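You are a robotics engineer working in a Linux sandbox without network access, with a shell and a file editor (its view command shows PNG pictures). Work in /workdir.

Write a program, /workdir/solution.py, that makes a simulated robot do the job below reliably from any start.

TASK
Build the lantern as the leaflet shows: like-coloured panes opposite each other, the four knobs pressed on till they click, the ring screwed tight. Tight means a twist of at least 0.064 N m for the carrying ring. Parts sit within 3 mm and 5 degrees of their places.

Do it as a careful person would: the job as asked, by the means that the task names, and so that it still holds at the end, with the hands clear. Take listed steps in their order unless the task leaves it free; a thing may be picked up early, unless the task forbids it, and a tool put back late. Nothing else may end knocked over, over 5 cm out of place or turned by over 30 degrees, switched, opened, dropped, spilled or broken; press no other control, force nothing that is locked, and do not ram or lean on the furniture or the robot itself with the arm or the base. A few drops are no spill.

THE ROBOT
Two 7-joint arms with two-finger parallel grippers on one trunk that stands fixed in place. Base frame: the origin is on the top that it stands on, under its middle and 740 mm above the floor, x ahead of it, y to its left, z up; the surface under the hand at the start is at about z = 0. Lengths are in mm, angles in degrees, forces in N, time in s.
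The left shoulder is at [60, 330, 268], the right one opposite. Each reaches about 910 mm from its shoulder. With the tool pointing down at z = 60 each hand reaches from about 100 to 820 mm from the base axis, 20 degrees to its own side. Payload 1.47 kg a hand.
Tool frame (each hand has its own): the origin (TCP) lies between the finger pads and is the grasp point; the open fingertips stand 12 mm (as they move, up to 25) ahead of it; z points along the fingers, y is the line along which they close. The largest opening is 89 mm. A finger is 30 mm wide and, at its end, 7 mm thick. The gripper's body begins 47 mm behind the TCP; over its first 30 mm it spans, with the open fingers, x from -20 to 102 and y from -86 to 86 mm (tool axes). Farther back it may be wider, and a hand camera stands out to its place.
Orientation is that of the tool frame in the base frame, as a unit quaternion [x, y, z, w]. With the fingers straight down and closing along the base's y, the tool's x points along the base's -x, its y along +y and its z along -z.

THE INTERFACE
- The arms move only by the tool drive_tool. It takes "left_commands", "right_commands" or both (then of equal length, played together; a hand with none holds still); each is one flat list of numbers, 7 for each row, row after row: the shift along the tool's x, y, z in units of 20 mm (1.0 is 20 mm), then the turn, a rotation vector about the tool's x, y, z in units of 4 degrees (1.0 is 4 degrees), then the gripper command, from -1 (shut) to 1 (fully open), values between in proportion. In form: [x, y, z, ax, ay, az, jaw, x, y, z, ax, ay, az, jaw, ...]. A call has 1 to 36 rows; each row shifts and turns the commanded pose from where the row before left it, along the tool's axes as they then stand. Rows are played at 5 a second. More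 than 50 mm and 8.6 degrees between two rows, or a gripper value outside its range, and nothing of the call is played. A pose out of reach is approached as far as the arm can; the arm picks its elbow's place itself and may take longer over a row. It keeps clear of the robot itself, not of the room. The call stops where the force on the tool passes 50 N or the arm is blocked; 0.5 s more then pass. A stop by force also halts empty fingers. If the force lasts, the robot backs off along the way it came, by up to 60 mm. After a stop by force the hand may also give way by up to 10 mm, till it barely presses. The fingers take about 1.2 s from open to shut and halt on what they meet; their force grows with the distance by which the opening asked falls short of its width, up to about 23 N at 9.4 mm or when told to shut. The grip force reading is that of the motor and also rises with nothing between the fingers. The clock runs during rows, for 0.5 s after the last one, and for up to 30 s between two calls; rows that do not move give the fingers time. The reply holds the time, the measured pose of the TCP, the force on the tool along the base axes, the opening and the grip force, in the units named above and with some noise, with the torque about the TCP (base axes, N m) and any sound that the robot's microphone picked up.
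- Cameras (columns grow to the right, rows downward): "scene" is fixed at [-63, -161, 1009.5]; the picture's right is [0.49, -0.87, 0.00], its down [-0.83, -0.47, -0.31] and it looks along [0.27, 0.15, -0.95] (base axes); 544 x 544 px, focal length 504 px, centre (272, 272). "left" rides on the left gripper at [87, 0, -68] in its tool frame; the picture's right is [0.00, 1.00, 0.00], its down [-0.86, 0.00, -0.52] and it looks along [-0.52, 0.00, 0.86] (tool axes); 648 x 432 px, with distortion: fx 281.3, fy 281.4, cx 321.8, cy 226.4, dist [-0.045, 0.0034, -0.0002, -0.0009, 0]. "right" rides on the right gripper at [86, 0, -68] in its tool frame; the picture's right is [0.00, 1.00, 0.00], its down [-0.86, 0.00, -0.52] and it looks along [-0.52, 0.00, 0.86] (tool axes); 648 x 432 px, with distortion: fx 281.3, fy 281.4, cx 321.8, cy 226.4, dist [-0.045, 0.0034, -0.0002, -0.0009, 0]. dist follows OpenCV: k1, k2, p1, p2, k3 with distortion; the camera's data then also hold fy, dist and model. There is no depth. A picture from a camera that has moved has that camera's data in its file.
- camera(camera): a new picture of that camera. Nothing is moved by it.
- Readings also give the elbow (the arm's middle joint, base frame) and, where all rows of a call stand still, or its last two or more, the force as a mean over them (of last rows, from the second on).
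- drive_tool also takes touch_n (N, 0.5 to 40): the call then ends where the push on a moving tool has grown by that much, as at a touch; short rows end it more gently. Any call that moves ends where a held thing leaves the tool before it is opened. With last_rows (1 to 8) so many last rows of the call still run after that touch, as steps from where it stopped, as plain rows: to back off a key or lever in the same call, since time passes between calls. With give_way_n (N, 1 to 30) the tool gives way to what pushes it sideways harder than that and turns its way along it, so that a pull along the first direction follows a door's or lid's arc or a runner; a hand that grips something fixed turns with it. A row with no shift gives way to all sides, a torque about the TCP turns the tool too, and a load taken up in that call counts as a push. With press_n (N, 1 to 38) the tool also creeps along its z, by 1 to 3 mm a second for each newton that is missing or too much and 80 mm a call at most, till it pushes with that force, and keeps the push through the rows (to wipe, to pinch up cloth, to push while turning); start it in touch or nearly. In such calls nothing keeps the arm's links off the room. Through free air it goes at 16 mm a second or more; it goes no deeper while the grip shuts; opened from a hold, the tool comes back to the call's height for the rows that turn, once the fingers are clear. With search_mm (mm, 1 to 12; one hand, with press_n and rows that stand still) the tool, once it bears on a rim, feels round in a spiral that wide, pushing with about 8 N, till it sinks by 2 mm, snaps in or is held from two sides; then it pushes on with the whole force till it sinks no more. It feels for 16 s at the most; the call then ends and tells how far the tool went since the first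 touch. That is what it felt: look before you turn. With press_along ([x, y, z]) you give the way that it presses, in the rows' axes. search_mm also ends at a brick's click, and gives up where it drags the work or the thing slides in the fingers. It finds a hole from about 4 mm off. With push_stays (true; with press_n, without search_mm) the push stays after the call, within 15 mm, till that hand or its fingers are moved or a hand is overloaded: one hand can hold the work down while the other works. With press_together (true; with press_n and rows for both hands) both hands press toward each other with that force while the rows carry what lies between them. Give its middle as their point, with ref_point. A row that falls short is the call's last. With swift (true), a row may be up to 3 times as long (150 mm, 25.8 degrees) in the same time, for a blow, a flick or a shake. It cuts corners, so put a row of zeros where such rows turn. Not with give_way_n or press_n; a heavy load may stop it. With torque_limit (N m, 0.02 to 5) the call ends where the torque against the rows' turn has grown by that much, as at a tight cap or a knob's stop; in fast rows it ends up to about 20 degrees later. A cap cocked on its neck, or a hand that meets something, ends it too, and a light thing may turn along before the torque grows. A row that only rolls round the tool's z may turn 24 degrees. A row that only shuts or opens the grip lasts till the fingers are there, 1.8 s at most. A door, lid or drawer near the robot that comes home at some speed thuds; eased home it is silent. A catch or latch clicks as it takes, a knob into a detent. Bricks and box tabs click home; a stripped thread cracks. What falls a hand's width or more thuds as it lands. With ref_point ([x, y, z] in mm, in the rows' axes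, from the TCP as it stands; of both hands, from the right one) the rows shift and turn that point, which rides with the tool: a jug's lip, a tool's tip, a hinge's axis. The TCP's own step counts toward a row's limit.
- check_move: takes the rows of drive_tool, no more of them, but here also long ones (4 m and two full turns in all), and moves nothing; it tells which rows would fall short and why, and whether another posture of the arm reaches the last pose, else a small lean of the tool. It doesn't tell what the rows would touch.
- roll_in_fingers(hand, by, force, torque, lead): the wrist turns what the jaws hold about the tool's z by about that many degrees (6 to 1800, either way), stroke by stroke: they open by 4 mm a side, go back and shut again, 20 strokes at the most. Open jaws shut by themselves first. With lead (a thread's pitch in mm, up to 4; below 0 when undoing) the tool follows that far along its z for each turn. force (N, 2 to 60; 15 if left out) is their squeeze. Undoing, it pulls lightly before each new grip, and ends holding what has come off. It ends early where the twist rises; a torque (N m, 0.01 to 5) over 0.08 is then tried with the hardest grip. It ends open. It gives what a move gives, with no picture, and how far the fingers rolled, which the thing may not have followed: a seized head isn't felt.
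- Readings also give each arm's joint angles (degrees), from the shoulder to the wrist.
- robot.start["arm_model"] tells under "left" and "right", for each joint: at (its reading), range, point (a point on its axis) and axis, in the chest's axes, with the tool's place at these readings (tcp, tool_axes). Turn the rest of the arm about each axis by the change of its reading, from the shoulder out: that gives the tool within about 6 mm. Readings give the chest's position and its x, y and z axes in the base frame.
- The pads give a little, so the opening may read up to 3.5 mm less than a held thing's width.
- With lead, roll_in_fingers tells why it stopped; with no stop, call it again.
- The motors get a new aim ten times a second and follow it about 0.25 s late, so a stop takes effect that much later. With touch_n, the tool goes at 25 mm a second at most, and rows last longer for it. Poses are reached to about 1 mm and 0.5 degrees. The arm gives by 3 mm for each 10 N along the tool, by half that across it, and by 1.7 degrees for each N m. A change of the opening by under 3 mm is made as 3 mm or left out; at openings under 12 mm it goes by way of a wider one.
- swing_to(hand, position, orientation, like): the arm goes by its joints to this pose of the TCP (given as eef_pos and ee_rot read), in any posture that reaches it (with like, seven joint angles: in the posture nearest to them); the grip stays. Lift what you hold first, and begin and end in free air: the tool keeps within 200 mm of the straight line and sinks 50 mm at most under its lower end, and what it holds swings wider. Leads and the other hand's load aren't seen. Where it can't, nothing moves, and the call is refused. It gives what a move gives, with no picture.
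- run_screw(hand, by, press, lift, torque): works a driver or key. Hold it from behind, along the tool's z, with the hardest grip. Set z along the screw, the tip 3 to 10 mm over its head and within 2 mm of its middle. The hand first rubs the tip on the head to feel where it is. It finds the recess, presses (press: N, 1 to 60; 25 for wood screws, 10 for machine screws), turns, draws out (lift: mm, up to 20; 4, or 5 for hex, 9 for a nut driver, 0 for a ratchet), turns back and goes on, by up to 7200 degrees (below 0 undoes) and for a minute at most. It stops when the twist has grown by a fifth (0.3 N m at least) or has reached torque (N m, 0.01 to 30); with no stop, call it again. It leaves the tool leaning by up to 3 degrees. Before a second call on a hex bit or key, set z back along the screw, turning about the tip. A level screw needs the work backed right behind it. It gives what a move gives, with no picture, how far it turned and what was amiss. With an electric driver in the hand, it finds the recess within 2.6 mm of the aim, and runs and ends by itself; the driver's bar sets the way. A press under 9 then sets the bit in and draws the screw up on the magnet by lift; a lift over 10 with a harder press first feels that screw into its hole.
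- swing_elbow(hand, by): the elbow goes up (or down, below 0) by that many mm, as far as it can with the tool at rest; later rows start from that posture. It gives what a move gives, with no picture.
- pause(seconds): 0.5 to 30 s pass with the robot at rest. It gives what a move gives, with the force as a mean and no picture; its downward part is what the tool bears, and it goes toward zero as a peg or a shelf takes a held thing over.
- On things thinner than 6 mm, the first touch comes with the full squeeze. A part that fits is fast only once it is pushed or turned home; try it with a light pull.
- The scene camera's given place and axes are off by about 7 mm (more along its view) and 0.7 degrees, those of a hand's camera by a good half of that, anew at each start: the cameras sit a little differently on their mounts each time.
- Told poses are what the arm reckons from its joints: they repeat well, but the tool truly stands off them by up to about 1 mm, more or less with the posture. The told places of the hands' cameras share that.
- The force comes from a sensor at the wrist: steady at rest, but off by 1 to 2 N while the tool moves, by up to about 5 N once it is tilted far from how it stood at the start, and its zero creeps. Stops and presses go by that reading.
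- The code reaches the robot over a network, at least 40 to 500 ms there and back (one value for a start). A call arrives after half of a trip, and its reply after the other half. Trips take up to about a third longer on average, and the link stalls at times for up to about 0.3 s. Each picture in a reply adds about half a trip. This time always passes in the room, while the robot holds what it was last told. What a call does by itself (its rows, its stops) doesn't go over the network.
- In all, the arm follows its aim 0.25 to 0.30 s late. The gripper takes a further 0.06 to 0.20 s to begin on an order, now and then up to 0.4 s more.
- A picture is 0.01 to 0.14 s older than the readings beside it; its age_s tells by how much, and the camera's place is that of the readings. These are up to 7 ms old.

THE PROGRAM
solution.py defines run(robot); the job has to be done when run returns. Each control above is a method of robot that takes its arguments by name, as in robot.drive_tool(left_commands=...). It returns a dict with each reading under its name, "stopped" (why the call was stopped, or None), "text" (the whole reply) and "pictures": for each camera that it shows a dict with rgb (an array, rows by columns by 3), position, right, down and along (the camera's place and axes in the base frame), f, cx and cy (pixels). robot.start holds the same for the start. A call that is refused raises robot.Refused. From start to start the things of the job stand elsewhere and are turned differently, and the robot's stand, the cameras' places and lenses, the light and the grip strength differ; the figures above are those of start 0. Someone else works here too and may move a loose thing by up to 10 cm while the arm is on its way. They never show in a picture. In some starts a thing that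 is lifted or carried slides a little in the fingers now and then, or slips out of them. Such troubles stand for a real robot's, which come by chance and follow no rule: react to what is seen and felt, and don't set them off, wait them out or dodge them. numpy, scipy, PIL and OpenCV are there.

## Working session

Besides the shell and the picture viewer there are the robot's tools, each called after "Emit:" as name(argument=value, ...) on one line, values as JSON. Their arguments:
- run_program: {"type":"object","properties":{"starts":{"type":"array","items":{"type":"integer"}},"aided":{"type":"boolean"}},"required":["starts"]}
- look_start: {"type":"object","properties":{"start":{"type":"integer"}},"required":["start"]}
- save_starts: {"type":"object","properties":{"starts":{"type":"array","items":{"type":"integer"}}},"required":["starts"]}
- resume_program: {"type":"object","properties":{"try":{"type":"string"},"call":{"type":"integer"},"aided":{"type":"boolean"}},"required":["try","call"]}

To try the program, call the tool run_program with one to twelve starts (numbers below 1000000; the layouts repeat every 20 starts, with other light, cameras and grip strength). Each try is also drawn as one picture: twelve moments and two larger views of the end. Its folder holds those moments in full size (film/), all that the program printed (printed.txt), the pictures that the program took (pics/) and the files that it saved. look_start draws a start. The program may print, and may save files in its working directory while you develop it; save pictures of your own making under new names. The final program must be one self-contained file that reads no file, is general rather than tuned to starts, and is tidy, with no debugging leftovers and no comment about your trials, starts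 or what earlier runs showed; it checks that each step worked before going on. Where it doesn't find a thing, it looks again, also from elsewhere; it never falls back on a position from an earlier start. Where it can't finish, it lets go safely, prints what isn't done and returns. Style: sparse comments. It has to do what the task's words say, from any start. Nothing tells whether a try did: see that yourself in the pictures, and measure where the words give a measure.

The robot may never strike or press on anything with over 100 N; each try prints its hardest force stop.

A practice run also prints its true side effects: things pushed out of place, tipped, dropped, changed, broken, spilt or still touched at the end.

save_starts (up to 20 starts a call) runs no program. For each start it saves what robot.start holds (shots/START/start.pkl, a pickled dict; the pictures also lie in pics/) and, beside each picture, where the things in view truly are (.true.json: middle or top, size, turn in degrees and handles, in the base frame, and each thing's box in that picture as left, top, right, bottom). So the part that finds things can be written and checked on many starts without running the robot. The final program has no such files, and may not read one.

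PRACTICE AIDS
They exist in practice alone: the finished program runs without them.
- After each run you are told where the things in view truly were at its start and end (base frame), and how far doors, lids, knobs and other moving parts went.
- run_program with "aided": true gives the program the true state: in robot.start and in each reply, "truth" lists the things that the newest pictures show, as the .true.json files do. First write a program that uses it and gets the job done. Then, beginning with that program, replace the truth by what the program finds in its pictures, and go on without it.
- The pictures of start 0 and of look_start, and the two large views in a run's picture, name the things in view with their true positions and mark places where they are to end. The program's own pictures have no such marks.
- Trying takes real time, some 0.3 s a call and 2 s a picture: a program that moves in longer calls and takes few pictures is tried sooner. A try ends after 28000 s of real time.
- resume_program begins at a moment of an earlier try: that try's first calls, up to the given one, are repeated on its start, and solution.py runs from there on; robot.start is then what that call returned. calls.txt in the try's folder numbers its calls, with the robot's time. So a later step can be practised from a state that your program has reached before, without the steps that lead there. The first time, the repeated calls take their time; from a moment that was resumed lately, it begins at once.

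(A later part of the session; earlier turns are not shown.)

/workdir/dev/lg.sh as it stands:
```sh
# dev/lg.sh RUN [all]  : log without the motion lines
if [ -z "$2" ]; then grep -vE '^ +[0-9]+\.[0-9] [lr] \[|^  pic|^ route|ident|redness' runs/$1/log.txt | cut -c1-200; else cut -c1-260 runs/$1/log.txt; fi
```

```bash
cd /workdir; ls runs | grep 018; ls runs/018_start60 2>/dev/null | head; for s in 65 69 70; do echo "== $s"; bash dev/lg.sh 018_start$s | grep -vE "sight|^  (loose|racked|held|fitted) (post|pane)|lantern|fingers|calibrated|^plinth" | cut -c1-150 | awk '!s[$0]++' | head -70; done
```

```text
018_start60
018_start61
018_start62
018_start63
018_start64
018_start65
018_start66
018_start67
018_start68
018_start69
018_start70
018_start71
001_fingers.pkl
002_fingers.pkl
003_fingers.pkl
004_fingers.pkl
005_sweep.pkl
006_sweep.pkl
007_sweep.pkl
008_sweep.pkl
009_sweep.pkl
010_sweep.pkl
== 65
STEP survey @0
  loose burner at [421.6 189.5  18.5] tilt 76 dir 5 TRUE d [ 0.6 -0.5 -0.5] tilt 76 yaw -82.0
  loose knob at [183.6 -98.6  20. ] tilt 87 dir 15 TRUE d [-0.4  0.4  0. ] tilt 87 yaw 117.0
  loose knob at [ 249.1 -141.6   20. ] tilt 87 dir -140 TRUE d [ 0.1 -0.6  0. ] tilt 87 yaw 119.0
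  loose knob at [ 265.8 -354.3   20. ] tilt 87 dir -27 TRUE d [-1.2  0.7  0. ] tilt 87 yaw -136.0
  loose ring at [282.6 117.3  18.3] tilt 99 dir 43 TRUE d [ 0.6 -0.7  0.3] tilt 99 yaw 133.0
tray (278.4 -7.5 -0.0 | yaw 1.3 tilt 0.0 dir 88) leaflet (455.5 29.5 0.0 | yaw 1.0 tilt 0.0 dir -123)
STEP search knob @101
  loose knob at [218.  96.  20.] tilt 87 dir 156 TRUE d [-0. -0.  0.] tilt 87 yaw -102.0
STEP plan @126
SITE (318.6 -16.6 12.0 | yaw 1.3 tilt 0.0 dir 88) plinth (238.5 -8.0 11.5 | yaw 1.5 tilt 0.2 dir -177)
STEP tidy plinth @126
STEP set_plinth @126
  loose plinth at [238.6  -8.3  33.5] tilt 0 dir -179 TRUE d [ 0.6 -0.3 -0.5] tilt 0 yaw -89.0
STEP tidy burner @126
STEP fetch burner @126
  loose burner at [422.4 189.7  18.5] tilt 76 dir 5 TRUE d [ 1.4 -0.3 -0.5] tilt 76 yaw -82.0
  loose burner at [421.6 189.8  18.5] tilt 76 dir 7 TRUE d [ 0.6 -0.2 -0.5] tilt 76 yaw -82.0
STEP put_down left @262
STEP fetch burner @280
  loose burner at [190.6  19.6  30.5] tilt 76 dir -1 TRUE d [0.6 0.6 0.5] tilt 76 yaw -89.0
STEP fetch burner @292
  loose burner at [190.2  19.6  30.5] tilt 76 dir -3 TRUE d [0.2 0.6 0.5] tilt 76 yaw -89.0
STEP mount burner @315
  load burner [-1.3  0.5  1. ] [-0.2  1.2 -0. ] q 0.81
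  held burner at [319.8 -16.1 104.6] tilt 2 dir 129 TRUE d [-0.2 -0.1 -0.4] tilt 2 yaw -47.0
  probe 0.0 0.0 short by -1.0 [-0.1  0.3  1.6]
  fitted burner at [319.7 -15.1  66. ] tilt 0 dir 0 TRUE d [-0.3 -0.1 -0. ] tilt 0 yaw -46.0
  verify [ 0.2  0.6 -0.3] tilt 0.5 matched 0.78
STEP fetch post @333
STEP mount post @354
  load post [-0.  -0.  -1.7] [-0. -0.  0.] q 0.65
  probe 0.0 0.0 short by 1.2 [-0.6  0.5  1.6]
  verify [ 0.4 -1.1 -0.3] tilt 0.0 matched 0.73
STEP fetch post @371
STEP mount post @388
  load post [-0.   0.   0.1] [-0. -0. -0.] q 0.85
  probe 0.0 0.0 short by -0.0 [ 1.  -1.3  1.1]
  verify [ 0.5 -1.  -0. ] tilt 0.0 matched 0.70
STEP fetch post @404
STEP mount post @423
  load post [-0.   0.1 -0.8] [ 0. -0. -0.] q 0.64
  probe 0.0 0.0 short by 0.8 [ 0.9 -1.1  0.6]
  verify [-0.  -1.2 -0.3] tilt 0.0 matched 0.74
STEP fetch post @444
STEP mount post @465
  load post [-0.   0.  -0.6] [ 0. -0. -0.] q 0.71
  probe 0.0 0.0 short by 16.4 [-0.2  0.5  1.6]
  probe 2.3 0.0 short by 16.5 [-0.2  0.3  1.6]
  probe -2.3 0.0 short by 0.2 [0.1 0.3 1.5]
  verify [-1.4  0.2 -0.5] tilt 0.0 matched 0.93
STEP tidy pane @494
STEP fetch pane @494
STEP mount pane @515
  probe 0.0 0.0 short by -0.2 [-0.3  0.2  1. ]
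  verify [ 0.7  0.  -0.1] tilt 0.0 matched 0.95
STEP fetch pane @536
STEP mount pane @552
  probe 0.0 0.0 short by 0.6 [-1.9 -0.1  1.5]
  verify [ 0.9  0.3 -0. ] tilt 0.0 matched 0.97
STEP fetch pane @576
STEP mount pane @595
  probe 0.0 0.0 short by 0.5 [-0.2  0.   1.1]
  verify [ 0.5  0.2 -0.2] tilt 0.0 matched 0.82
STEP fetch pane @619
STEP mount pane @628
  probe 0.0 0.0 short by -0.4 [-0.2 -0.7  1. ]
  verify [ 0.   1.4 -0.1] tilt 0.0 matched 0.79
STEP tidy roof @628
STEP fetch roof @628
== 69
STEP survey @0
  loose burner at [390.9 -67.4  28. ] tilt 0 dir 0 TRUE d [-0.1 -0.4  0. ] tilt 0 yaw -38.0
  loose knob at [189.2 -70.8  20. ] tilt 87 dir 70 TRUE d [ 0.2 -0.8  0. ] tilt 87 yaw 173.0
  loose knob at [ 257.7 -112.4   20. ] tilt 87 dir 65 TRUE d [ 0.7 -1.4  0. ] tilt 87 yaw 168.0
  loose knob at [219.7 136.2  20. ] tilt 87 dir -134 TRUE d [ 0.7 -0.8  0. ] tilt 87 yaw 124.0
  loose knob at [ 154.2 -241.8   10.5] tilt 134 dir -151 TRUE d [ 0.2 -0.8  1.5] tilt 131 yaw -171.0
  loose ring at [365.1  67.6  18.3] tilt 99 dir -34 TRUE d [ 1.1 -0.4  0.3] tilt 99 yaw 56.0
tray (278.2 41.8 -0.0 | yaw 1.7 tilt 0.0 dir 85) leaflet (461.2 52.1 0.0 | yaw -1.7 tilt 0.0 dir -95)
STEP plan @110
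SITE (258.2 41.2 12.0 | yaw 1.7 tilt 0.0 dir 85) plinth (238.2 41.0 11.9 | yaw 1.8 tilt 0.2 dir 175)
STEP tidy plinth @110
STEP set_plinth @110
  loose plinth at [238.1  40.7  33.4] tilt 0 dir 174 TRUE d [ 0.1 -0.3 -0.6] tilt 0 yaw -88.0
STEP tidy burner @169
STEP fetch burner @169
  loose burner at [391.1 -67.3  28. ] tilt 0 dir 0 TRUE d [ 0.1 -0.3  0. ] tilt 0 yaw -38.0
STEP fetch burner @186
  loose burner at [390.8 -68.7  28. ] tilt 0 dir -63 TRUE d [-0.2 -1.7  0. ] tilt 0 yaw -38.0
STEP mount burner @209
  load burner [2.4 3.  0.2] [-7.6 -1.7  0.1] q 0.34
  held burner at [258.3  40.8 107.1] tilt 0 dir -46 TRUE d [ 1.3 -0.2  0.1] tilt 1 yaw 50.0
  probe 0.0 0.0 short by 0.2 [1.9 0.2 0. ]
  fitted burner at [258.   40.9  66. ] tilt 0 dir 0 TRUE d [ 1.  -0.1  0. ] tilt 0 yaw 49.0
  verify [ 0.2 -0.2 -0.4] tilt 0.5 matched 0.47
STEP fetch post @228
STEP mount post @254
  load post [-0.  -0.  -0.5] [-0. -0.  0.] q 0.64
  probe 0.0 0.0 short by 0.5 [-0.3  0.   1.4]
  verify [ 0.5 -0.3 -0.1] tilt 0.0 matched 0.58
STEP fetch post @271
STEP mount post @291
  load post [ 0.  -0.  13.6] [0. 0. 0.] q 0.46
  probe 0.0 0.0 short by 12.3 [-0.3 -0.4  1.4]
  pressed, short by 12.2
  probe 2.3 0.0 short by 12.5 [ 0.3 -1.1  1.2]
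  pressed, short by 12.3
  probe -2.3 0.0 short by 12.2 [ 0.7 -0.8 -0.6]
  pressed, short by 12.0
  probe -1.2 -2.0 short by 11.6 [ 0.2 -0.4  1.5]
  pressed, short by 11.9
  probe 1.2 2.0 short by 11.7 [-1.2 -0.3  1.9]
  pressed, short by 11.8
  probe 1.2 -2.0 short by 11.7 [ 0.6 -0.3  1.8]
  pressed, short by 11.6
  probe -1.1 2.0 short by 11.3 [-1.2 -0.4  2.2]
  pressed, short by 11.5
  probe 4.4 0.0 short by 14.7 [-0.1 -1.   0.7]
  probe -4.4 0.0 short by 11.3 [-0.3  0.2  1.7]
  pressed, short by 11.2
  probe -3.6 -2.6 short by 11.1 [0.7 0.3 2.2]
  pressed, short by 11.1
  probe 3.6 2.6 short by 13.6 [-1.4 -1.2 -1.1]
  probe -3.6 2.6 short by 12.1 [-2.  -0.6 -0.7]
  pressed, short by 11.0
  probe 3.6 -2.6 short by 10.9 [ 0.5 -0.6  2. ]
  pressed, short by 10.9
  probe 1.4 4.2 short by 13.7 [-1.2 -0.3 -0.8]
  probe -1.4 -4.2 short by 10.5 [1.3 0.  0.9]
  pressed, short by 10.8
  probe -1.4 4.2 short by 13.6 [-1.7  0.2  1.4]
  probe 1.4 -4.2 short by 10.9 [ 0.9 -1.1  1.8]
FAILED the post does not go into its seat
STEP mount post @474
  load post [-0.  -0.  12.2] [-0. -0. -0.] q 0.78
  probe 0.0 0.0 short by 13.6 [0.  0.1 0.4]
  probe 2.3 0.0 short by 14.3 [-0.1 -0.2  1.7]
  probe -2.3 0.0 short by -1.6 [ 0.6 -1.2  1.5]
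  verify [-1.1  2.5 -0. ] tilt 0.0 matched 0.60
STEP fetch post @506
STEP mount post @525
== 70
STEP survey @0
  loose burner at [354.7 122.8  28. ] tilt 0 dir 0 TRUE d [-0.3 -0.2  0. ] tilt 0 yaw -112.0
  loose knob at [231.1 -98.9  20. ] tilt 87 dir 77 TRUE d [ 0.1 -0.9  0. ] tilt 87 yaw 178.0
  loose knob at [ 271.2 -131.8   20. ] tilt 87 dir 15 TRUE d [ 0.2 -1.8  0. ] tilt 87 yaw 115.0
  loose knob at [ 191.9 -124.3    8. ] tilt 87 dir -120 TRUE d [-0.1 -1.3  0. ] tilt 87 yaw 61.0
  loose ring at [341.6 215.9  18.3] tilt 99 dir -152 TRUE d [-1.4 -1.1  0.3] tilt 99 yaw -62.0
tray (331.5 95.3 -0.0 | yaw 0.2 tilt 0.0 dir -144) leaflet (528.8 109.1 0.0 | yaw 0.1 tilt 0.0 dir 55)
STEP search knob @116
  loose knob at [279.3 -98.5  20. ] tilt 87 dir -142 TRUE d [ 0.3 -0.5  0. ] tilt 87 yaw -39.0
STEP plan @174
SITE (301.6 55.2 12.0 | yaw 90.2 tilt 0.0 dir -144) plinth (198.9 46.8 10.3 | yaw 77.4 tilt 8.0 dir -179)
STEP tidy plinth @174
TIDY burner [354.7 122.8  28. ]
  loose burner at [356.2 122.9  28. ] tilt 0 dir 0 TRUE d [ 1.2 -0.1  0. ] tilt 0 yaw -112.0
  loose burner at [355.4 123.9  28. ] tilt 0 dir 110 TRUE d [ 0.4  0.9 -0. ] tilt 0 yaw -112.0
STEP put_down right @174
STEP set_plinth @174
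  loose plinth at [197.   47.6  32.1] tilt 8 dir -179 TRUE d [1.  0.6 0.1] tilt 8 yaw -13.0
FAILED the plinth slipped
STEP search plinth @174
  loose plinth at [193.9  48.4  31.6] tilt 8 dir -179 TRUE d [0.9 0.4 0.6] tilt 7 yaw -13.0
  loose plinth at [191.   49.6  31.3] tilt 7 dir -179 TRUE d [1.  0.6 0.3] tilt 7 yaw -14.0
  loose plinth at [189.3  46.4  31.1] tilt 7 dir -180 TRUE d [-0.7 -0.6  0.1] tilt 7 yaw -15.0
STEP search plinth @438
STEP set_plinth @458
  loose plinth at [187.2  47.1  30.8] tilt 7 dir -179 TRUE d [-0.8  0.1 -0.2] tilt 7 yaw -15.0
STEP search plinth @482
STEP set_plinth @504
  loose plinth at [185.6  49.5  30.5] tilt 7 dir -179 TRUE d [-0.4 -0.5 -0.5] tilt 7 yaw -15.0
STEP search plinth @527
STEP set_plinth @544
  loose plinth at [186.1  50.3  31.1] tilt 7 dir 180 TRUE d [ 0.1 -0.7  0.1] tilt 7 yaw -14.0
STEP search plinth @568
STEP set_plinth @585
  loose plinth at [189.3  52.   31.2] tilt 7 dir -179 TRUE d [1.3 0.  0.2] tilt 7 yaw -13.0
STEP search plinth @597
STEP set_plinth @597
  loose plinth at [185.5  53.   30.9] tilt 7 dir -179 TRUE d [ 0.5  0.  -0.1] tilt 7 yaw -14.0
  loose plinth at [182.4  52.4  30.7] tilt 7 dir -179 TRUE d [0.4 0.4 0.7] tilt 7 yaw -15.0
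  loose plinth at [179.   52.3  30.3] tilt 6 dir -179 TRUE d [-0.   0.3  0.3] tilt 6 yaw -15.0
  loose plinth at [177.6  51.9  30.2] tilt 6 dir -179 TRUE d [ 0.6 -0.1  0.2] tilt 6 yaw -15.0
  loose plinth at [175.2  49.9  29.9] tilt 6 dir -180 TRUE d [ 0.2 -0.1 -0.1] tilt 6 yaw -16.0
```

```bash
cd /workdir && for s in 60 61 62 63 64 66 71; do echo "== $s $(ls runs/018_start$s | wc -l) files; $(ls runs/018_start$s | grep -v pkl | tr '\n' ' ')"; stat -c '%y' runs/018_start$s/log.txt; tail -3 runs/018_start$s/log.txt | cut -c1-170; grep -E "^STEP" runs/018_start$s/log.txt | tail -1; done; for s in 65 67 68 69 70; do stat -c '%y' runs/018_start$s/log.txt; done; du -sh runs/018*; df -h /workdir | tail -1; free -g
```

```text
== 60 26 files; log.txt pics printed.txt solution.py 
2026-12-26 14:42:29.603148906 +0000
  loose ring at [326.8 167.7  18.3] tilt 99 dir -179 TRUE d [-0.2  0.7  0.3] tilt 99 yaw -89.0
tray (281.0 96.1 0.0 | yaw 0.0 tilt 0.0 dir -112) leaflet (468.0 164.1 0.0 | yaw 0.7 tilt 0.0 dir 79)
STEP plan @88
STEP plan @88
== 61 26 files; log.txt pics printed.txt solution.py 
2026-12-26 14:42:48.251148068 +0000
  redness 0.07266433
  ident burner [398.  159.7  28. ] 91.5 tilt 0.0 dir 0) lean False 1185/1190 fill 0.98 con 1.78
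  ident knob [345.  292.8  20. ] 7 tilt 87.0 dir 161) lean False 307/308 fill 0.90 con 1.14
STEP survey @0
== 62 26 files; log.txt pics printed.txt solution.py 
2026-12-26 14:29:27.067184049 +0000
  ident knob [251.5 -87.3  20. ] 4 tilt 87.0 dir -13) lean False 333/335 fill 0.94 con 1.72
  ident knob [418.2 120.6  10.5]  tilt 134.0 dir 153) lean False 308/313 fill 0.94 con 1.27
  ident ring [407.6 127.4  14.4] 3 tilt 74.7 dir 147) lean True 607/686 fill 0.95 con 1.45
STEP survey @0
== 63 23 files; log.txt pics printed.txt solution.py 
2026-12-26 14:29:30.831183880 +0000
   70.8 r [192.7 -72.1 194. ] e [ 0.1 -0.1  0. ] F [0.4 0.  0.5] Tz 0.01 op 88.7 
   73.9 r [ 249.4 -540.7  400.5] e [-0.6 -0.7  0.5] F [0.1 0.1 0.2] Tz -0.01 op 88.7 {'swing': [-17.0, -38.0, -19.0, 120.0, -11.0, 97.0, -153.0]}
   77.1 l [193.3 -71.1 193.5] e [ 0.4  0.5 -0.5] F [0.3 0.1 0.1] Tz 0.0 op 88.7 {'swing': [68.0, -4.0, -0.0, 127.0, 9.0, 60.0, -116.0]}
STEP survey @0
== 64 26 files; log.txt pics printed.txt solution.py 
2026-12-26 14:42:46.439148150 +0000
  loose ring LEAN at [452.1 268.   15. ] tilt 112 dir -75 TRUE d [0.1 1.  0. ] tilt 110 yaw 37.0
tray (335.6 94.0 0.0 | yaw 1.8 tilt 0.0 dir 141) leaflet (509.1 154.5 0.0 | yaw 3.7 tilt 0.0 dir 106)
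STEP plan @96
STEP plan @96
== 66 26 files; log.txt pics printed.txt solution.py 
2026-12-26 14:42:36.231148608 +0000
  loose ring at [466.2 293.8   6.3] tilt 99 dir -77 TRUE d [ 0.2 -0.2  0.3] tilt 99 yaw 12.0
tray (330.6 96.5 -0.0 | yaw -0.0 tilt 0.0 dir 94) leaflet (514.6 59.2 0.0 | yaw 0.4 tilt 0.0 dir 79)
STEP plan @85
STEP plan @85
== 71 26 files; log.txt pics printed.txt solution.py 
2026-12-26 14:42:47.155148118 +0000
  redness -0.06161641
  ident burner [323.  153.7  28. ] 94.8 tilt 0.0 dir 0) lean False 1369/1370 fill 0.98 con 1.85
  ident knob [422.9 -32.6  20. ] 9 tilt 87.0 dir -23) lean False 364/369 fill 0.94 con 1.06
STEP survey @0
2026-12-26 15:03:43.383091702 +0000
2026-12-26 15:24:05.887036801 +0000
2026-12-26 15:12:15.095068721 +0000
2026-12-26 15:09:20.755076551 +0000
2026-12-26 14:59:57.847101830 +0000
27M	runs/018_start60
27M	runs/018_start61
28M	runs/018_start62
24M	runs/018_start63
29M	runs/018_start64
74M	runs/018_start65
28M	runs/018_start66
118M	runs/018_start67
86M	runs/018_start68
67M	runs/018_start69
98M	runs/018_start70
28M	runs/018_start71
/dev/vda        252G  3.3G   78G   4% /
               total        used        free      shared  buff/cache   available
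Mem:               3           0           3           0           0           3
Swap:              0           0           0
```

```bash
cd /workdir && dmesg 2>/dev/null | grep -iE "oom|killed" | tail -8; echo; bash dev/lg.sh 018_start65 1 | grep -n -A28 "STEP fetch roof" | head -48 | cut -c1-210; echo; bash dev/lg.sh 018_start69 1 | grep -A22 "STEP fetch roof" | head -26 | cut -c1-210
```

```text
505:STEP fetch roof @628
506- route left cost 8.6 (222.7 241.3 86.9 | yaw -178.7 tilt 180.0 dir -92) [ -34.  -40.   35.  139. -158.  -77.  -10.]
507-  676.1 r [362.7 -13.4 289.3] e [0.3 0.8 0.8] F [0.3 0.5 0.3] Tz 0.01 op 22.9 
508-  679.6 r [ 248.9 -540.5  400.1] e [-1.1 -0.5  0.1] F [0.5 0.8 0. ] Tz 0.01 op 22.9 {'swing': [-17.0, -38.0, -19.0, 119.0, -11.0, 97.0, -153.0]}
509-   refused [ -34.  -40.   35.  139. -158.  -77.  -10.] it found no way there; nothing moved
510-  683.6 l [509.4 417.3 605.6] e [-0.1 -0.3  0.5] F [ 0.4 -0.3 -0.3] Tz 0.07 op 22.9 {'swing': [-25.0, -39.0, 8.0, 129.0, -85.0, 10.0, -81.0]}
511-   refused [ -34.  -40.   35.  139. -158.  -77.  -10.] it found no way there; nothing moved
512-  686.0 l [459.6 205.6 407.1] e [ 0.  -0.3  0. ] F [-0.1 -0.7 -0.1] Tz 0.09 op 22.9 {'swing': [-29.0, -40.0, 21.0, 134.0, -122.0, -33.0, -45.0]}
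513-   refused [ -34.  -40.   35.  139. -158.  -77.  -10.] it found no way there; nothing moved
514- route left cost 8.6 (222.7 241.3 86.9 | yaw 91.3 tilt 180.0 dir -92) [ -34.  -40.   35.  139. -158.  -77. -100.]
515-  688.7 l [222.1 242.  265.2] e [-0.6  0.7  0.3] F [ 0.3 -0.9 -0.1] Tz -0.01 op 22.9 {'swing': [-34.0, -40.0, 35.0, 139.0, -158.0, -77.0, -100.0]}
516-  690.9 l [222.4 242.1 265.3] e [-0.3  0.8  0.4] F [ 0.2 -0.8 -0.1] Tz -0.01 op 44.7 
517-  693.4 l [222.5 241.7 142.3] e [-0.2  0.4  0.4] F [ 0.1 -0.8 -0.1] Tz 0.0 op 44.7 
518-  pic 061_grab_roof
519-  sight roof (221.7 241.9 19.8 | yaw 91.5 tilt 0.0 dir -59) matched 0.91
520-  racked roof at [221.7 241.9  52.3] tilt 0 dir -59 TRUE d [-0.3 -0.1 -0.7] tilt 0 yaw -89.0
521-  695.1 l [222.5 241.7 142.3] e [ 0.7 -0.2  0.4] F [ 0.3 -0.8 -0.1] Tz 0.0 op 44.7 
522-  696.4 l [221.7 241.8 122.5] e [-0.1 -0.1 -0.1] F [ 0.2 -0.8  0. ] Tz 0.0 op 44.7 
523-  699.1 l [221.8 242.1  86.9] e [0.  0.2 0. ] F [ 0.4 -0.7  0.1] Tz 0.0 op 44.7 {'touch_n': 5}
524-  700.9 l [222.  242.   87.1] e [0.2 0.1 0.2] F [ 0.5 -1.   0. ] Tz 0.03 op 24.9 
525-  702.0 l [222.  242.   87.1] e [0.2 0.1 0.2] F [ 0.7 -1.4  0. ] Tz 0.02 op 24.9 
526-  703.9 l [222.  241.6 108.8] e [ 0.2 -0.3 -0.1] F [ 0.4 -0.9 -3. ] Tz 0.0 op 24.9 
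527-  706.0 l [221.8 241.9 142.3] e [ 0.  -0.   0.4] F [ 0.5 -0.7 -3. ] Tz 0.0 op 24.9 
528-STEP mount roof @706
529- route left cost 1.6 (319.8 -16.1 211.4 | yaw 0.9 tilt 180.0 dir 91) [ 53.  -9.   0. 110.  -0.  79.  54.]
530-  708.4 l [222.9 241.  265.1] e [ 0.2 -0.3  0.2] F [ 0.4 -0.8 -3.2] Tz -0.01 op 24.9 
531-   refused [ 53.  -9.   0. 110.  -0.  79.  54.] it found no way there; nothing moved
532-   refused [ 13. -23.  16. 124. -80.   2. -20.] it found no way there; nothing moved
533-  711.3 l [382.6  35.4 370.5] e [-0.2  0.5  0. ] F [ 0.  -0.8 -2.8] Tz 0.05 op 24.9 {'swing': [-7.0, -30.0, 25.0, 131.0, -121.0, -37.0, -57.0]}

STEP fetch roof @767
 route left cost 6.4 (220.8 290.2 86.9 | yaw -88.3 tilt 180.0 dir -95) [ -47.  -43.   31.  142. -158.  -78.   64.]
  769.5 l [258.8  -0.4 288.4] e [-0.7  0.2 -0.1] F [-0.5 -0.2 -0.1] Tz 0.01 op 22.8 
  774.1 l [220.4 290.6 264.3] e [-0.4  0.4 -0.6] F [-0.2  0.1  0. ] Tz 0.02 op 22.8 {'swing': [-47.0, -43.0, 31.0, 142.0, -158.0, -78.0, 64.0]}
  776.2 l [220.8 290.2 265.4] e [-0.  -0.   0.5] F [0.  0.  0.2] Tz 0.01 op 44.9 
  779.2 l [220.5 290.3 141.5] e [-0.3  0.1 -0.4] F [-0.6 -0.1  0.4] Tz 0.01 op 44.9 
  pic 051_grab_roof
  sight roof (220.8 290.4 20.7 | yaw -88.2 tilt 0.0 dir -95) matched 0.77
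  racked roof at [220.8 290.4  53.2] tilt 0 dir -95 TRUE d [-0.2  0.4  0.2] tilt 0 yaw -88.0
  781.2 l [221.6 290.5 141.9] e [0.8 0.1 0. ] F [-0.2 -0.3  0.2] Tz 0.01 op 44.9 
  782.6 l [220.8 290.  123. ] e [ 0.  -0.4  0.4] F [-0.6 -0.2  0.4] Tz 0.02 op 44.9 
  785.4 l [221.2 289.8  86.6] e [ 0.4 -0.6 -0.3] F [-0.1 -0.4  0.3] Tz 0.02 op 44.9 {'touch_n': 5}
  787.3 l [221.2 289.8  86.8] e [ 0.4 -0.6 -0.1] F [-0.7 -0.2  0.7] Tz 0.02 op 24.7 
  788.5 l [221.2 289.8  86.8] e [ 0.4 -0.6 -0.1] F [-0.8 -0.3  0.7] Tz 0.03 op 24.7 
  790.5 l [221.3 290.3 108.6] e [ 0.5 -0.1 -0.3] F [-0.2  0.  -3. ] Tz 0.01 op 24.7 
  792.4 l [221.  290.2 142. ] e [ 0.2 -0.2  0.1] F [-0.5  0.1 -2.6] Tz 0.01 op 24.7 
STEP mount roof @792
 route left cost 1.7 (257.6 42.3 211.4 | yaw 2.9 tilt 180.0 dir 93) [ 55. -25.   0. 124.   0.  81.  58.]
  794.8 l [220.9 290.8 264.7] e [ 0.1  0.6 -0.2] F [-0.2  0.3 -2.6] Tz 0.01 op 24.7 
   refused [ 55. -25.   0. 124.   0.  81.  58.] it found no way there; nothing moved
   refused [ 11. -32.  13. 133. -82.   3.  67.] it found no way there; nothing moved
  798.0 l [400.4 105.6 357.9] e [-0.1 -0.2 -0.8] F [-0.2 -3.3 -3.7] Tz 0.4 op 24.7 {'swing': [-11.0, -35.0, 19.0, 137.0, -123.0, -36.0, 71.0]}
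   refused [ 11. -32.  13. 133. -82.   3.  67.] it found no way there; nothing moved
```

```bash
cd /workdir && bash dev/lg.sh 018_start70 1 | grep -A24 "STEP set_plinth" | head -26 | cut -c1-210; echo; bash dev/lg.sh 018_start67 | sed -n '/STEP fetch roof/,$p' | cut -c1-150 | awk '!s[$0]++' | head -120
```

```text
STEP set_plinth @174
 route right cost 0.5 (190.2 46.6 72.2 | yaw -12.8 tilt 172.0 dir 1) [ 75. -16.   0. 130.  -8.  64.  91.]
  273.6 r [189.1  47.  120.9] e [-1.1  0.4 -1.3] F [0.5 0.  0.1] Tz -0.01 op 54.8 
  275.8 r [189.5  47.1 120.9] e [-0.7  0.5 -1.3] F [ 0.4 -0.1  0.2] Tz -0.01 op 58.0 
  pic 034_grab_plinth
  sight plinth (199.9 47.7 10.8 | yaw -12.9 tilt 8.0 dir -179) matched 0.91
  loose plinth at [197.   47.6  32.1] tilt 8 dir -179 TRUE d [1.  0.6 0.1] tilt 8 yaw -13.0
  278.1 r [190.7  47.5 122.2] e [-0.6 -0.1  0. ] F [ 0.5 -0.2  0.1] Tz -0.01 op 58.0 
  279.6 r [190.6  47.9 104.6] e [-0.7  0.3 -0.1] F [ 0.4 -0.4  0.1] Tz 0.0 op 58.0 
  282.6 r [190.2  47.9  72.5] e [-1.1  0.3  0.3] F [ 0.3 -0.3  0.1] Tz -0.01 op 58.0 {'touch_n': 5}
  285.1 r [190.1  47.7  72.6] e [-1.2  0.1  0.4] F [ 0.1 -0.3  0.3] Tz -0.03 op 42.0 
  286.5 r [190.   47.7  72.6] e [-1.3  0.1  0.4] F [0.2 0.1 0.2] Tz -0.01 op 42.0 
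  289.0 r [190.9  48.7  89.9] e [-0.4  1.1 -6.7] F [ 0.7 -0.3  0. ] Tz -0.01 op 26.8  stopped in row 5 (right hand): the held thing left the tool
FAILED the plinth slipped
STEP search plinth @174
 route right cost 0.3 (234.5 48.8 207.2 | yaw -0.0 tilt 172.0 dir -0) [ 69. -11.   0. 132.  -9.  57.  73.]
  296.7 r [234.9  48.3 207.4] e [ 0.4 -0.5  0.2] F [ 0.7 -0.2 -0.2] Tz -0.01 op 0.0 
  299.2 r [234.7  48.4 207. ] e [ 0.2 -0.4 -0.2] F [ 0.7 -0.1 -0.1] Tz -0.01 op 88.8 
  pic 035_view
 route right cost 1.2 (196.5 86.8 207.2 | yaw 90.0 tilt 172.0 dir 90) [ 71. -10.  -0. 132.   3.  51. -21.]
  304.5 r [195.5  86.9 207.6] e [-1.   0.1  0.4] F [ 0.7 -0.2 -0.2] Tz 0.0 op 88.8 
  pic 036_view
 route right cost 2.1 (158.5 48.8 207.2 | yaw 180.0 tilt 172.0 dir 180) [  72.  -12.   -0.  132.    8.   64. -113.]
  310.2 r [158.4  48.4 207.3] e [-0.1 -0.4  0.1] F [ 0.5  0.2 -0.3] Tz -0.01 op 88.8 
  pic 037_view
--

STEP fetch roof @624
  sight roof (293.4 338.6 20.4 | yaw 88.6 tilt 0.0 dir 104) matched 0.84
  racked roof at [293.4 338.6  52.9] tilt 0 dir 104 TRUE d [ 0.4  0.6 -0.1] tilt 0 yaw -91.0
STEP mount roof @646
  load roof [-0.2  0.6 -1.2] [-0.7  0.1  0. ] q 0.79
  held roof at [296.   29.7 288.5] tilt 1 dir -179 TRUE d [-0.   0.7  0.5] tilt 0 yaw -91.0
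  lantern [0.1 0.2 0.5] -0.2 matched 0.72 1
  probe 0.0 0.0 short by 1.0 [-0.1  0.   0.6]
  fitted roof at [296.   29.3 177. ] tilt 0 dir 0 TRUE d [-1.   1.3 -1. ] tilt 0 yaw -91.0
  verify [ 1.1 -0.6  0.7] tilt 0.0 matched 0.90
STEP fetch knob @669
  loose knob at [ 268.2 -127.    20. ] tilt 87 dir 100 TRUE d [0.2 0.  0. ] tilt 87 yaw -156.0
  sight knob (270.9 -139.1 19.3 | yaw -169.5 tilt 87.0 dir 101) fill 0.96 con 1.73
  loose knob at [ 268.6 -126.3   20. ] tilt 87 dir 101 TRUE d [0.6 0.7 0. ] tilt 87 yaw -156.0
STEP put_down left @700
STEP fetch knob @719
  loose knob at [270.1 200.2  20. ] tilt 87 dir -1 TRUE d [0.1 0.2 0. ] tilt 87 yaw 103.0
STEP fetch knob @730
  sight knob (256.5 200.4 19.3 | yaw 90.8 tilt 87.0 dir 1) fill 1.00 con 1.81
  loose knob at [269.4 200.6  20. ] tilt 87 dir 1 TRUE d [-0.6  0.6  0. ] tilt 87 yaw 103.0
  load knob [-0.7  0.   0.8] [-1.9 -0.  -0. ] q 0.87
  held knob at [268.1 200.   69.8] tilt 85 dir 0 TRUE d [-0.9  0.  -0.2] tilt 88 yaw 102.0
STEP mount knob @750
   refused [ 78.  53.  -3.  53. -35. 154. 144.] it found no way there; nothing moved
  held knob at [252.8 -12.  198.1] tilt 0 dir -140 TRUE d [ 0.8  0.  -0.9] tilt 2 yaw -103.0
  lantern [ 1.  -1.1  0.9] -0.1 matched 0.85 1
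  probe 0.0 0.0 short by -2.0 [0.  0.6 1.6]
  fitted knob at [252.9 -13.5 163. ] tilt 0 dir 0 TRUE d [0.9 0.5 0. ] tilt 0 yaw -103.0
STEP click knob @774
  tip at -0.7
STEP fetch knob @789
   check left hand would fall short: row 1, 2, 3 (row 1: the arm would meet the other arm; short by 57.0 mm and 0.0 degrees; another posture of the ar
  loose knob at [ 194.  -185.6    8. ] tilt 87 dir 23 TRUE d [1.  0.4 0. ] tilt 87 yaw 111.0
   check left hand would fall short: row 1, 2, 3 (row 1: the arm would meet the other arm; short by 76.0 mm and 0.0 degrees; another posture of the ar
  sight knob (181.7 -190.4 7.3 | yaw 112.6 tilt 87.0 dir 23) fill 0.96 con 1.76
  loose knob at [ 193.6 -185.4    8. ] tilt 87 dir 23 TRUE d [0.6 0.6 0. ] tilt 87 yaw 111.0
STEP put_down left @850
STEP fetch knob @868
  loose knob at [269.3 197.7  20. ] tilt 87 dir -21 TRUE d [-0.7 -0.3  0. ] tilt 87 yaw 67.0
STEP fetch knob @889
  sight knob (256.0 202.7 19.3 | yaw 69.1 tilt 87.0 dir -21) fill 0.99 con 1.80
  loose knob at [268.1 198.   20. ] tilt 87 dir -21 TRUE d [-1.9  0.   0. ] tilt 87 yaw 67.0
  load knob [-0.7  0.   0.7] [-1.6 -0.  -0. ] q 0.85
  held knob at [267.9 198.6  69.2] tilt 85 dir -21 TRUE d [-2.1  0.6 -0.8] tilt 87 yaw 67.0
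STEP mount knob @889
  held knob at [338.5 -15.4 197.2] tilt 0 dir -158 TRUE d [-0.5  0.6 -0.8] tilt 2 yaw -170.0
  lantern [-0.5  0.5  1. ] -0.1 matched 0.81 1
  probe 0.0 0.0 short by -1.4 [-0.2  0.3  1.8]
  fitted knob at [338.2 -15.5 163. ] tilt 0 dir 0 TRUE d [ 0.2 -0.5  0. ] tilt 0 yaw -170.0
STEP click knob @889
  tip at -0.2
  loose knob at [ 407.4 -264.8   20. ] tilt 87 dir -36 TRUE d [-0.6  0.2  0. ] tilt 87 yaw -141.0
  sight knob (396.8 -258.7 19.3 | yaw 60.6 tilt 87.0 dir -29) fill 0.79 con 1.23
  loose knob at [ 408.1 -265.1   20. ] tilt 87 dir -29 TRUE d [ 0.1 -0.1  0. ] tilt 87 yaw -141.0
STEP put_down right @889
  loose knob at [268.8 201.   20. ] tilt 87 dir -19 TRUE d [-0.2 -1.   0. ] tilt 87 yaw -122.0
  sight knob (256.7 206.3 19.3 | yaw 71.2 tilt 87.0 dir -19) fill 1.00 con 1.80
  loose knob at [269.  202.1  20. ] tilt 87 dir -19 TRUE d [0.  0.1 0. ] tilt 87 yaw -122.0
  load knob [-0.4  0.1  0.6] [-1.  0.  0.] q 0.90
  held knob at [269.4 201.8  70. ] tilt 86 dir -19 TRUE d [-0.6 -0.2  0. ] tilt 88 yaw -122.0
STEP mount knob @1058
  held knob at [254.7  72.2 197.1] tilt 0 dir -148 TRUE d [-0.3  0.2 -0.9] tilt 2 yaw 84.0
  lantern [-0.3 -0.3  0.1] 0.2 matched 0.80 1
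  probe 0.0 0.0 short by -1.4 [-0.6  0.4  1.8]
  fitted knob at [254.4  72.7 163. ] tilt 0 dir 0 TRUE d [ 0.4 -0.3  0. ] tilt 0 yaw 84.0
STEP click knob @1080
STEP fetch knob @1094
  loose knob at [ 475.7 -225.4    8. ] tilt 87 dir -115 TRUE d [-0.3  0.6  0. ] tilt 92 yaw -12.0
  sight knob (479.8 -214.3 7.3 | yaw -24.2 tilt 87.0 dir -114) fill 0.62 con 1.50
  loose knob at [ 474.5 -226.2    8. ] tilt 87 dir -114 TRUE d [-1.5 -0.2  0. ] tilt 92 yaw -12.0
STEP put_down right @1111
STEP fetch knob @1111
  loose knob at [269.6 200.3  20. ] tilt 87 dir 1 TRUE d [-0.4 -0.7  0. ] tilt 92 yaw 102.0
  sight knob (256.3 200.5 19.3 | yaw 89.9 tilt 87.0 dir -0) fill 1.00 con 1.75
  loose knob at [269.3 200.5  20. ] tilt 87 dir -0 TRUE d [-0.7 -0.5 -0. ] tilt 92 yaw 102.0
  load knob [ 0.8 -0.  -0.5] [ 1.7  0.  -0. ] q 0.84
  held knob at [270.1 200.8  70.8] tilt 89 dir -0 TRUE d [ 0.1 -0.2  0.8] tilt 93 yaw 104.0
STEP mount knob @1111
   refused [  25.   44.    3.   73.   62.  128. -127.] it found no way there; nothing moved
  held knob at [340.3  70.8 197.5] tilt 0 dir -108 TRUE d [ 1.3 -0.2  1.5] tilt 4 yaw 174.0
  lantern [-1.1  0.7  0.7] -0.3 matched 0.70 1
  probe 0.0 0.0 short by 0.7 [0.2 0.6 3.8]
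  fitted knob at [339.5  70.8 163. ] tilt 0 dir 0 TRUE d [ 0.5 -0.2  0. ] tilt 0 yaw 175.0
STEP click knob @1111
  tip at 0.2
STEP fetch ring @1111
  loose ring at [399.7 187.3  18.3] tilt 99 dir -73 TRUE d [-0.3 -0.7  0.3] tilt 99 yaw 17.0
  sight ring (392.5 210.7 22.1 | yaw 17.0 tilt 99.0 dir -73) fill 0.98 con 1.69
  loose ring at [399.4 187.9  18.3] tilt 99 dir -73 TRUE d [-0.6 -0.1  0.3] tilt 99 yaw 17.0
  load ring [-0.7 -0.1  0.9] [-0.5  0.   0. ] q 0.96
  held ring at [399.3 188.5  67.4] tilt 98 dir -73 TRUE d [-0.7  0.5 -0.6] tilt 99 yaw 17.0
STEP mount ring @1111
  held ring at [294.8  29.7 263.9] tilt 0 dir -148 TRUE d [-0.2  0.7 -0.1] tilt 1 yaw -137.0
  lantern [0. 0. 0.] 0.0 matched 0.00 6
FAILED the lantern is not seen where it stood
  held ring at [295.4  29.  262.1] tilt 0 dir 56 TRUE d [-0.6 -0.   0.1] tilt 1 yaw -107.0
FAILED no hand can get there
```

```bash
cd /workdir; ls; wc -l src/*; cat dev/mk.sh; free -m; nproc
```

```text
__pycache__
dev
pics
runs
shots
solution.py
src
src_ctx5
start0
   177 src/p1.py
   174 src/p2.py
   278 src/p3.py
   180 src/p4.py
   296 src/p5.py
   212 src/p6.py
   167 src/p7.py
   259 src/p8.py
   359 src/p9.py
  2102 total
#!/bin/bash
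# dev/mk.sh [experiment]  -> solution.py with the dev lines
cd /workdir; cat src/p1.py dev/dbg.py $(ls src/p[2-9].py) $1 > solution.py; python3 -m py_compile solution.py
               total        used        free      shared  buff/cache   available
Mem:            3984         355        3296          13         556        3628
Swap:              0           0           0
2
```

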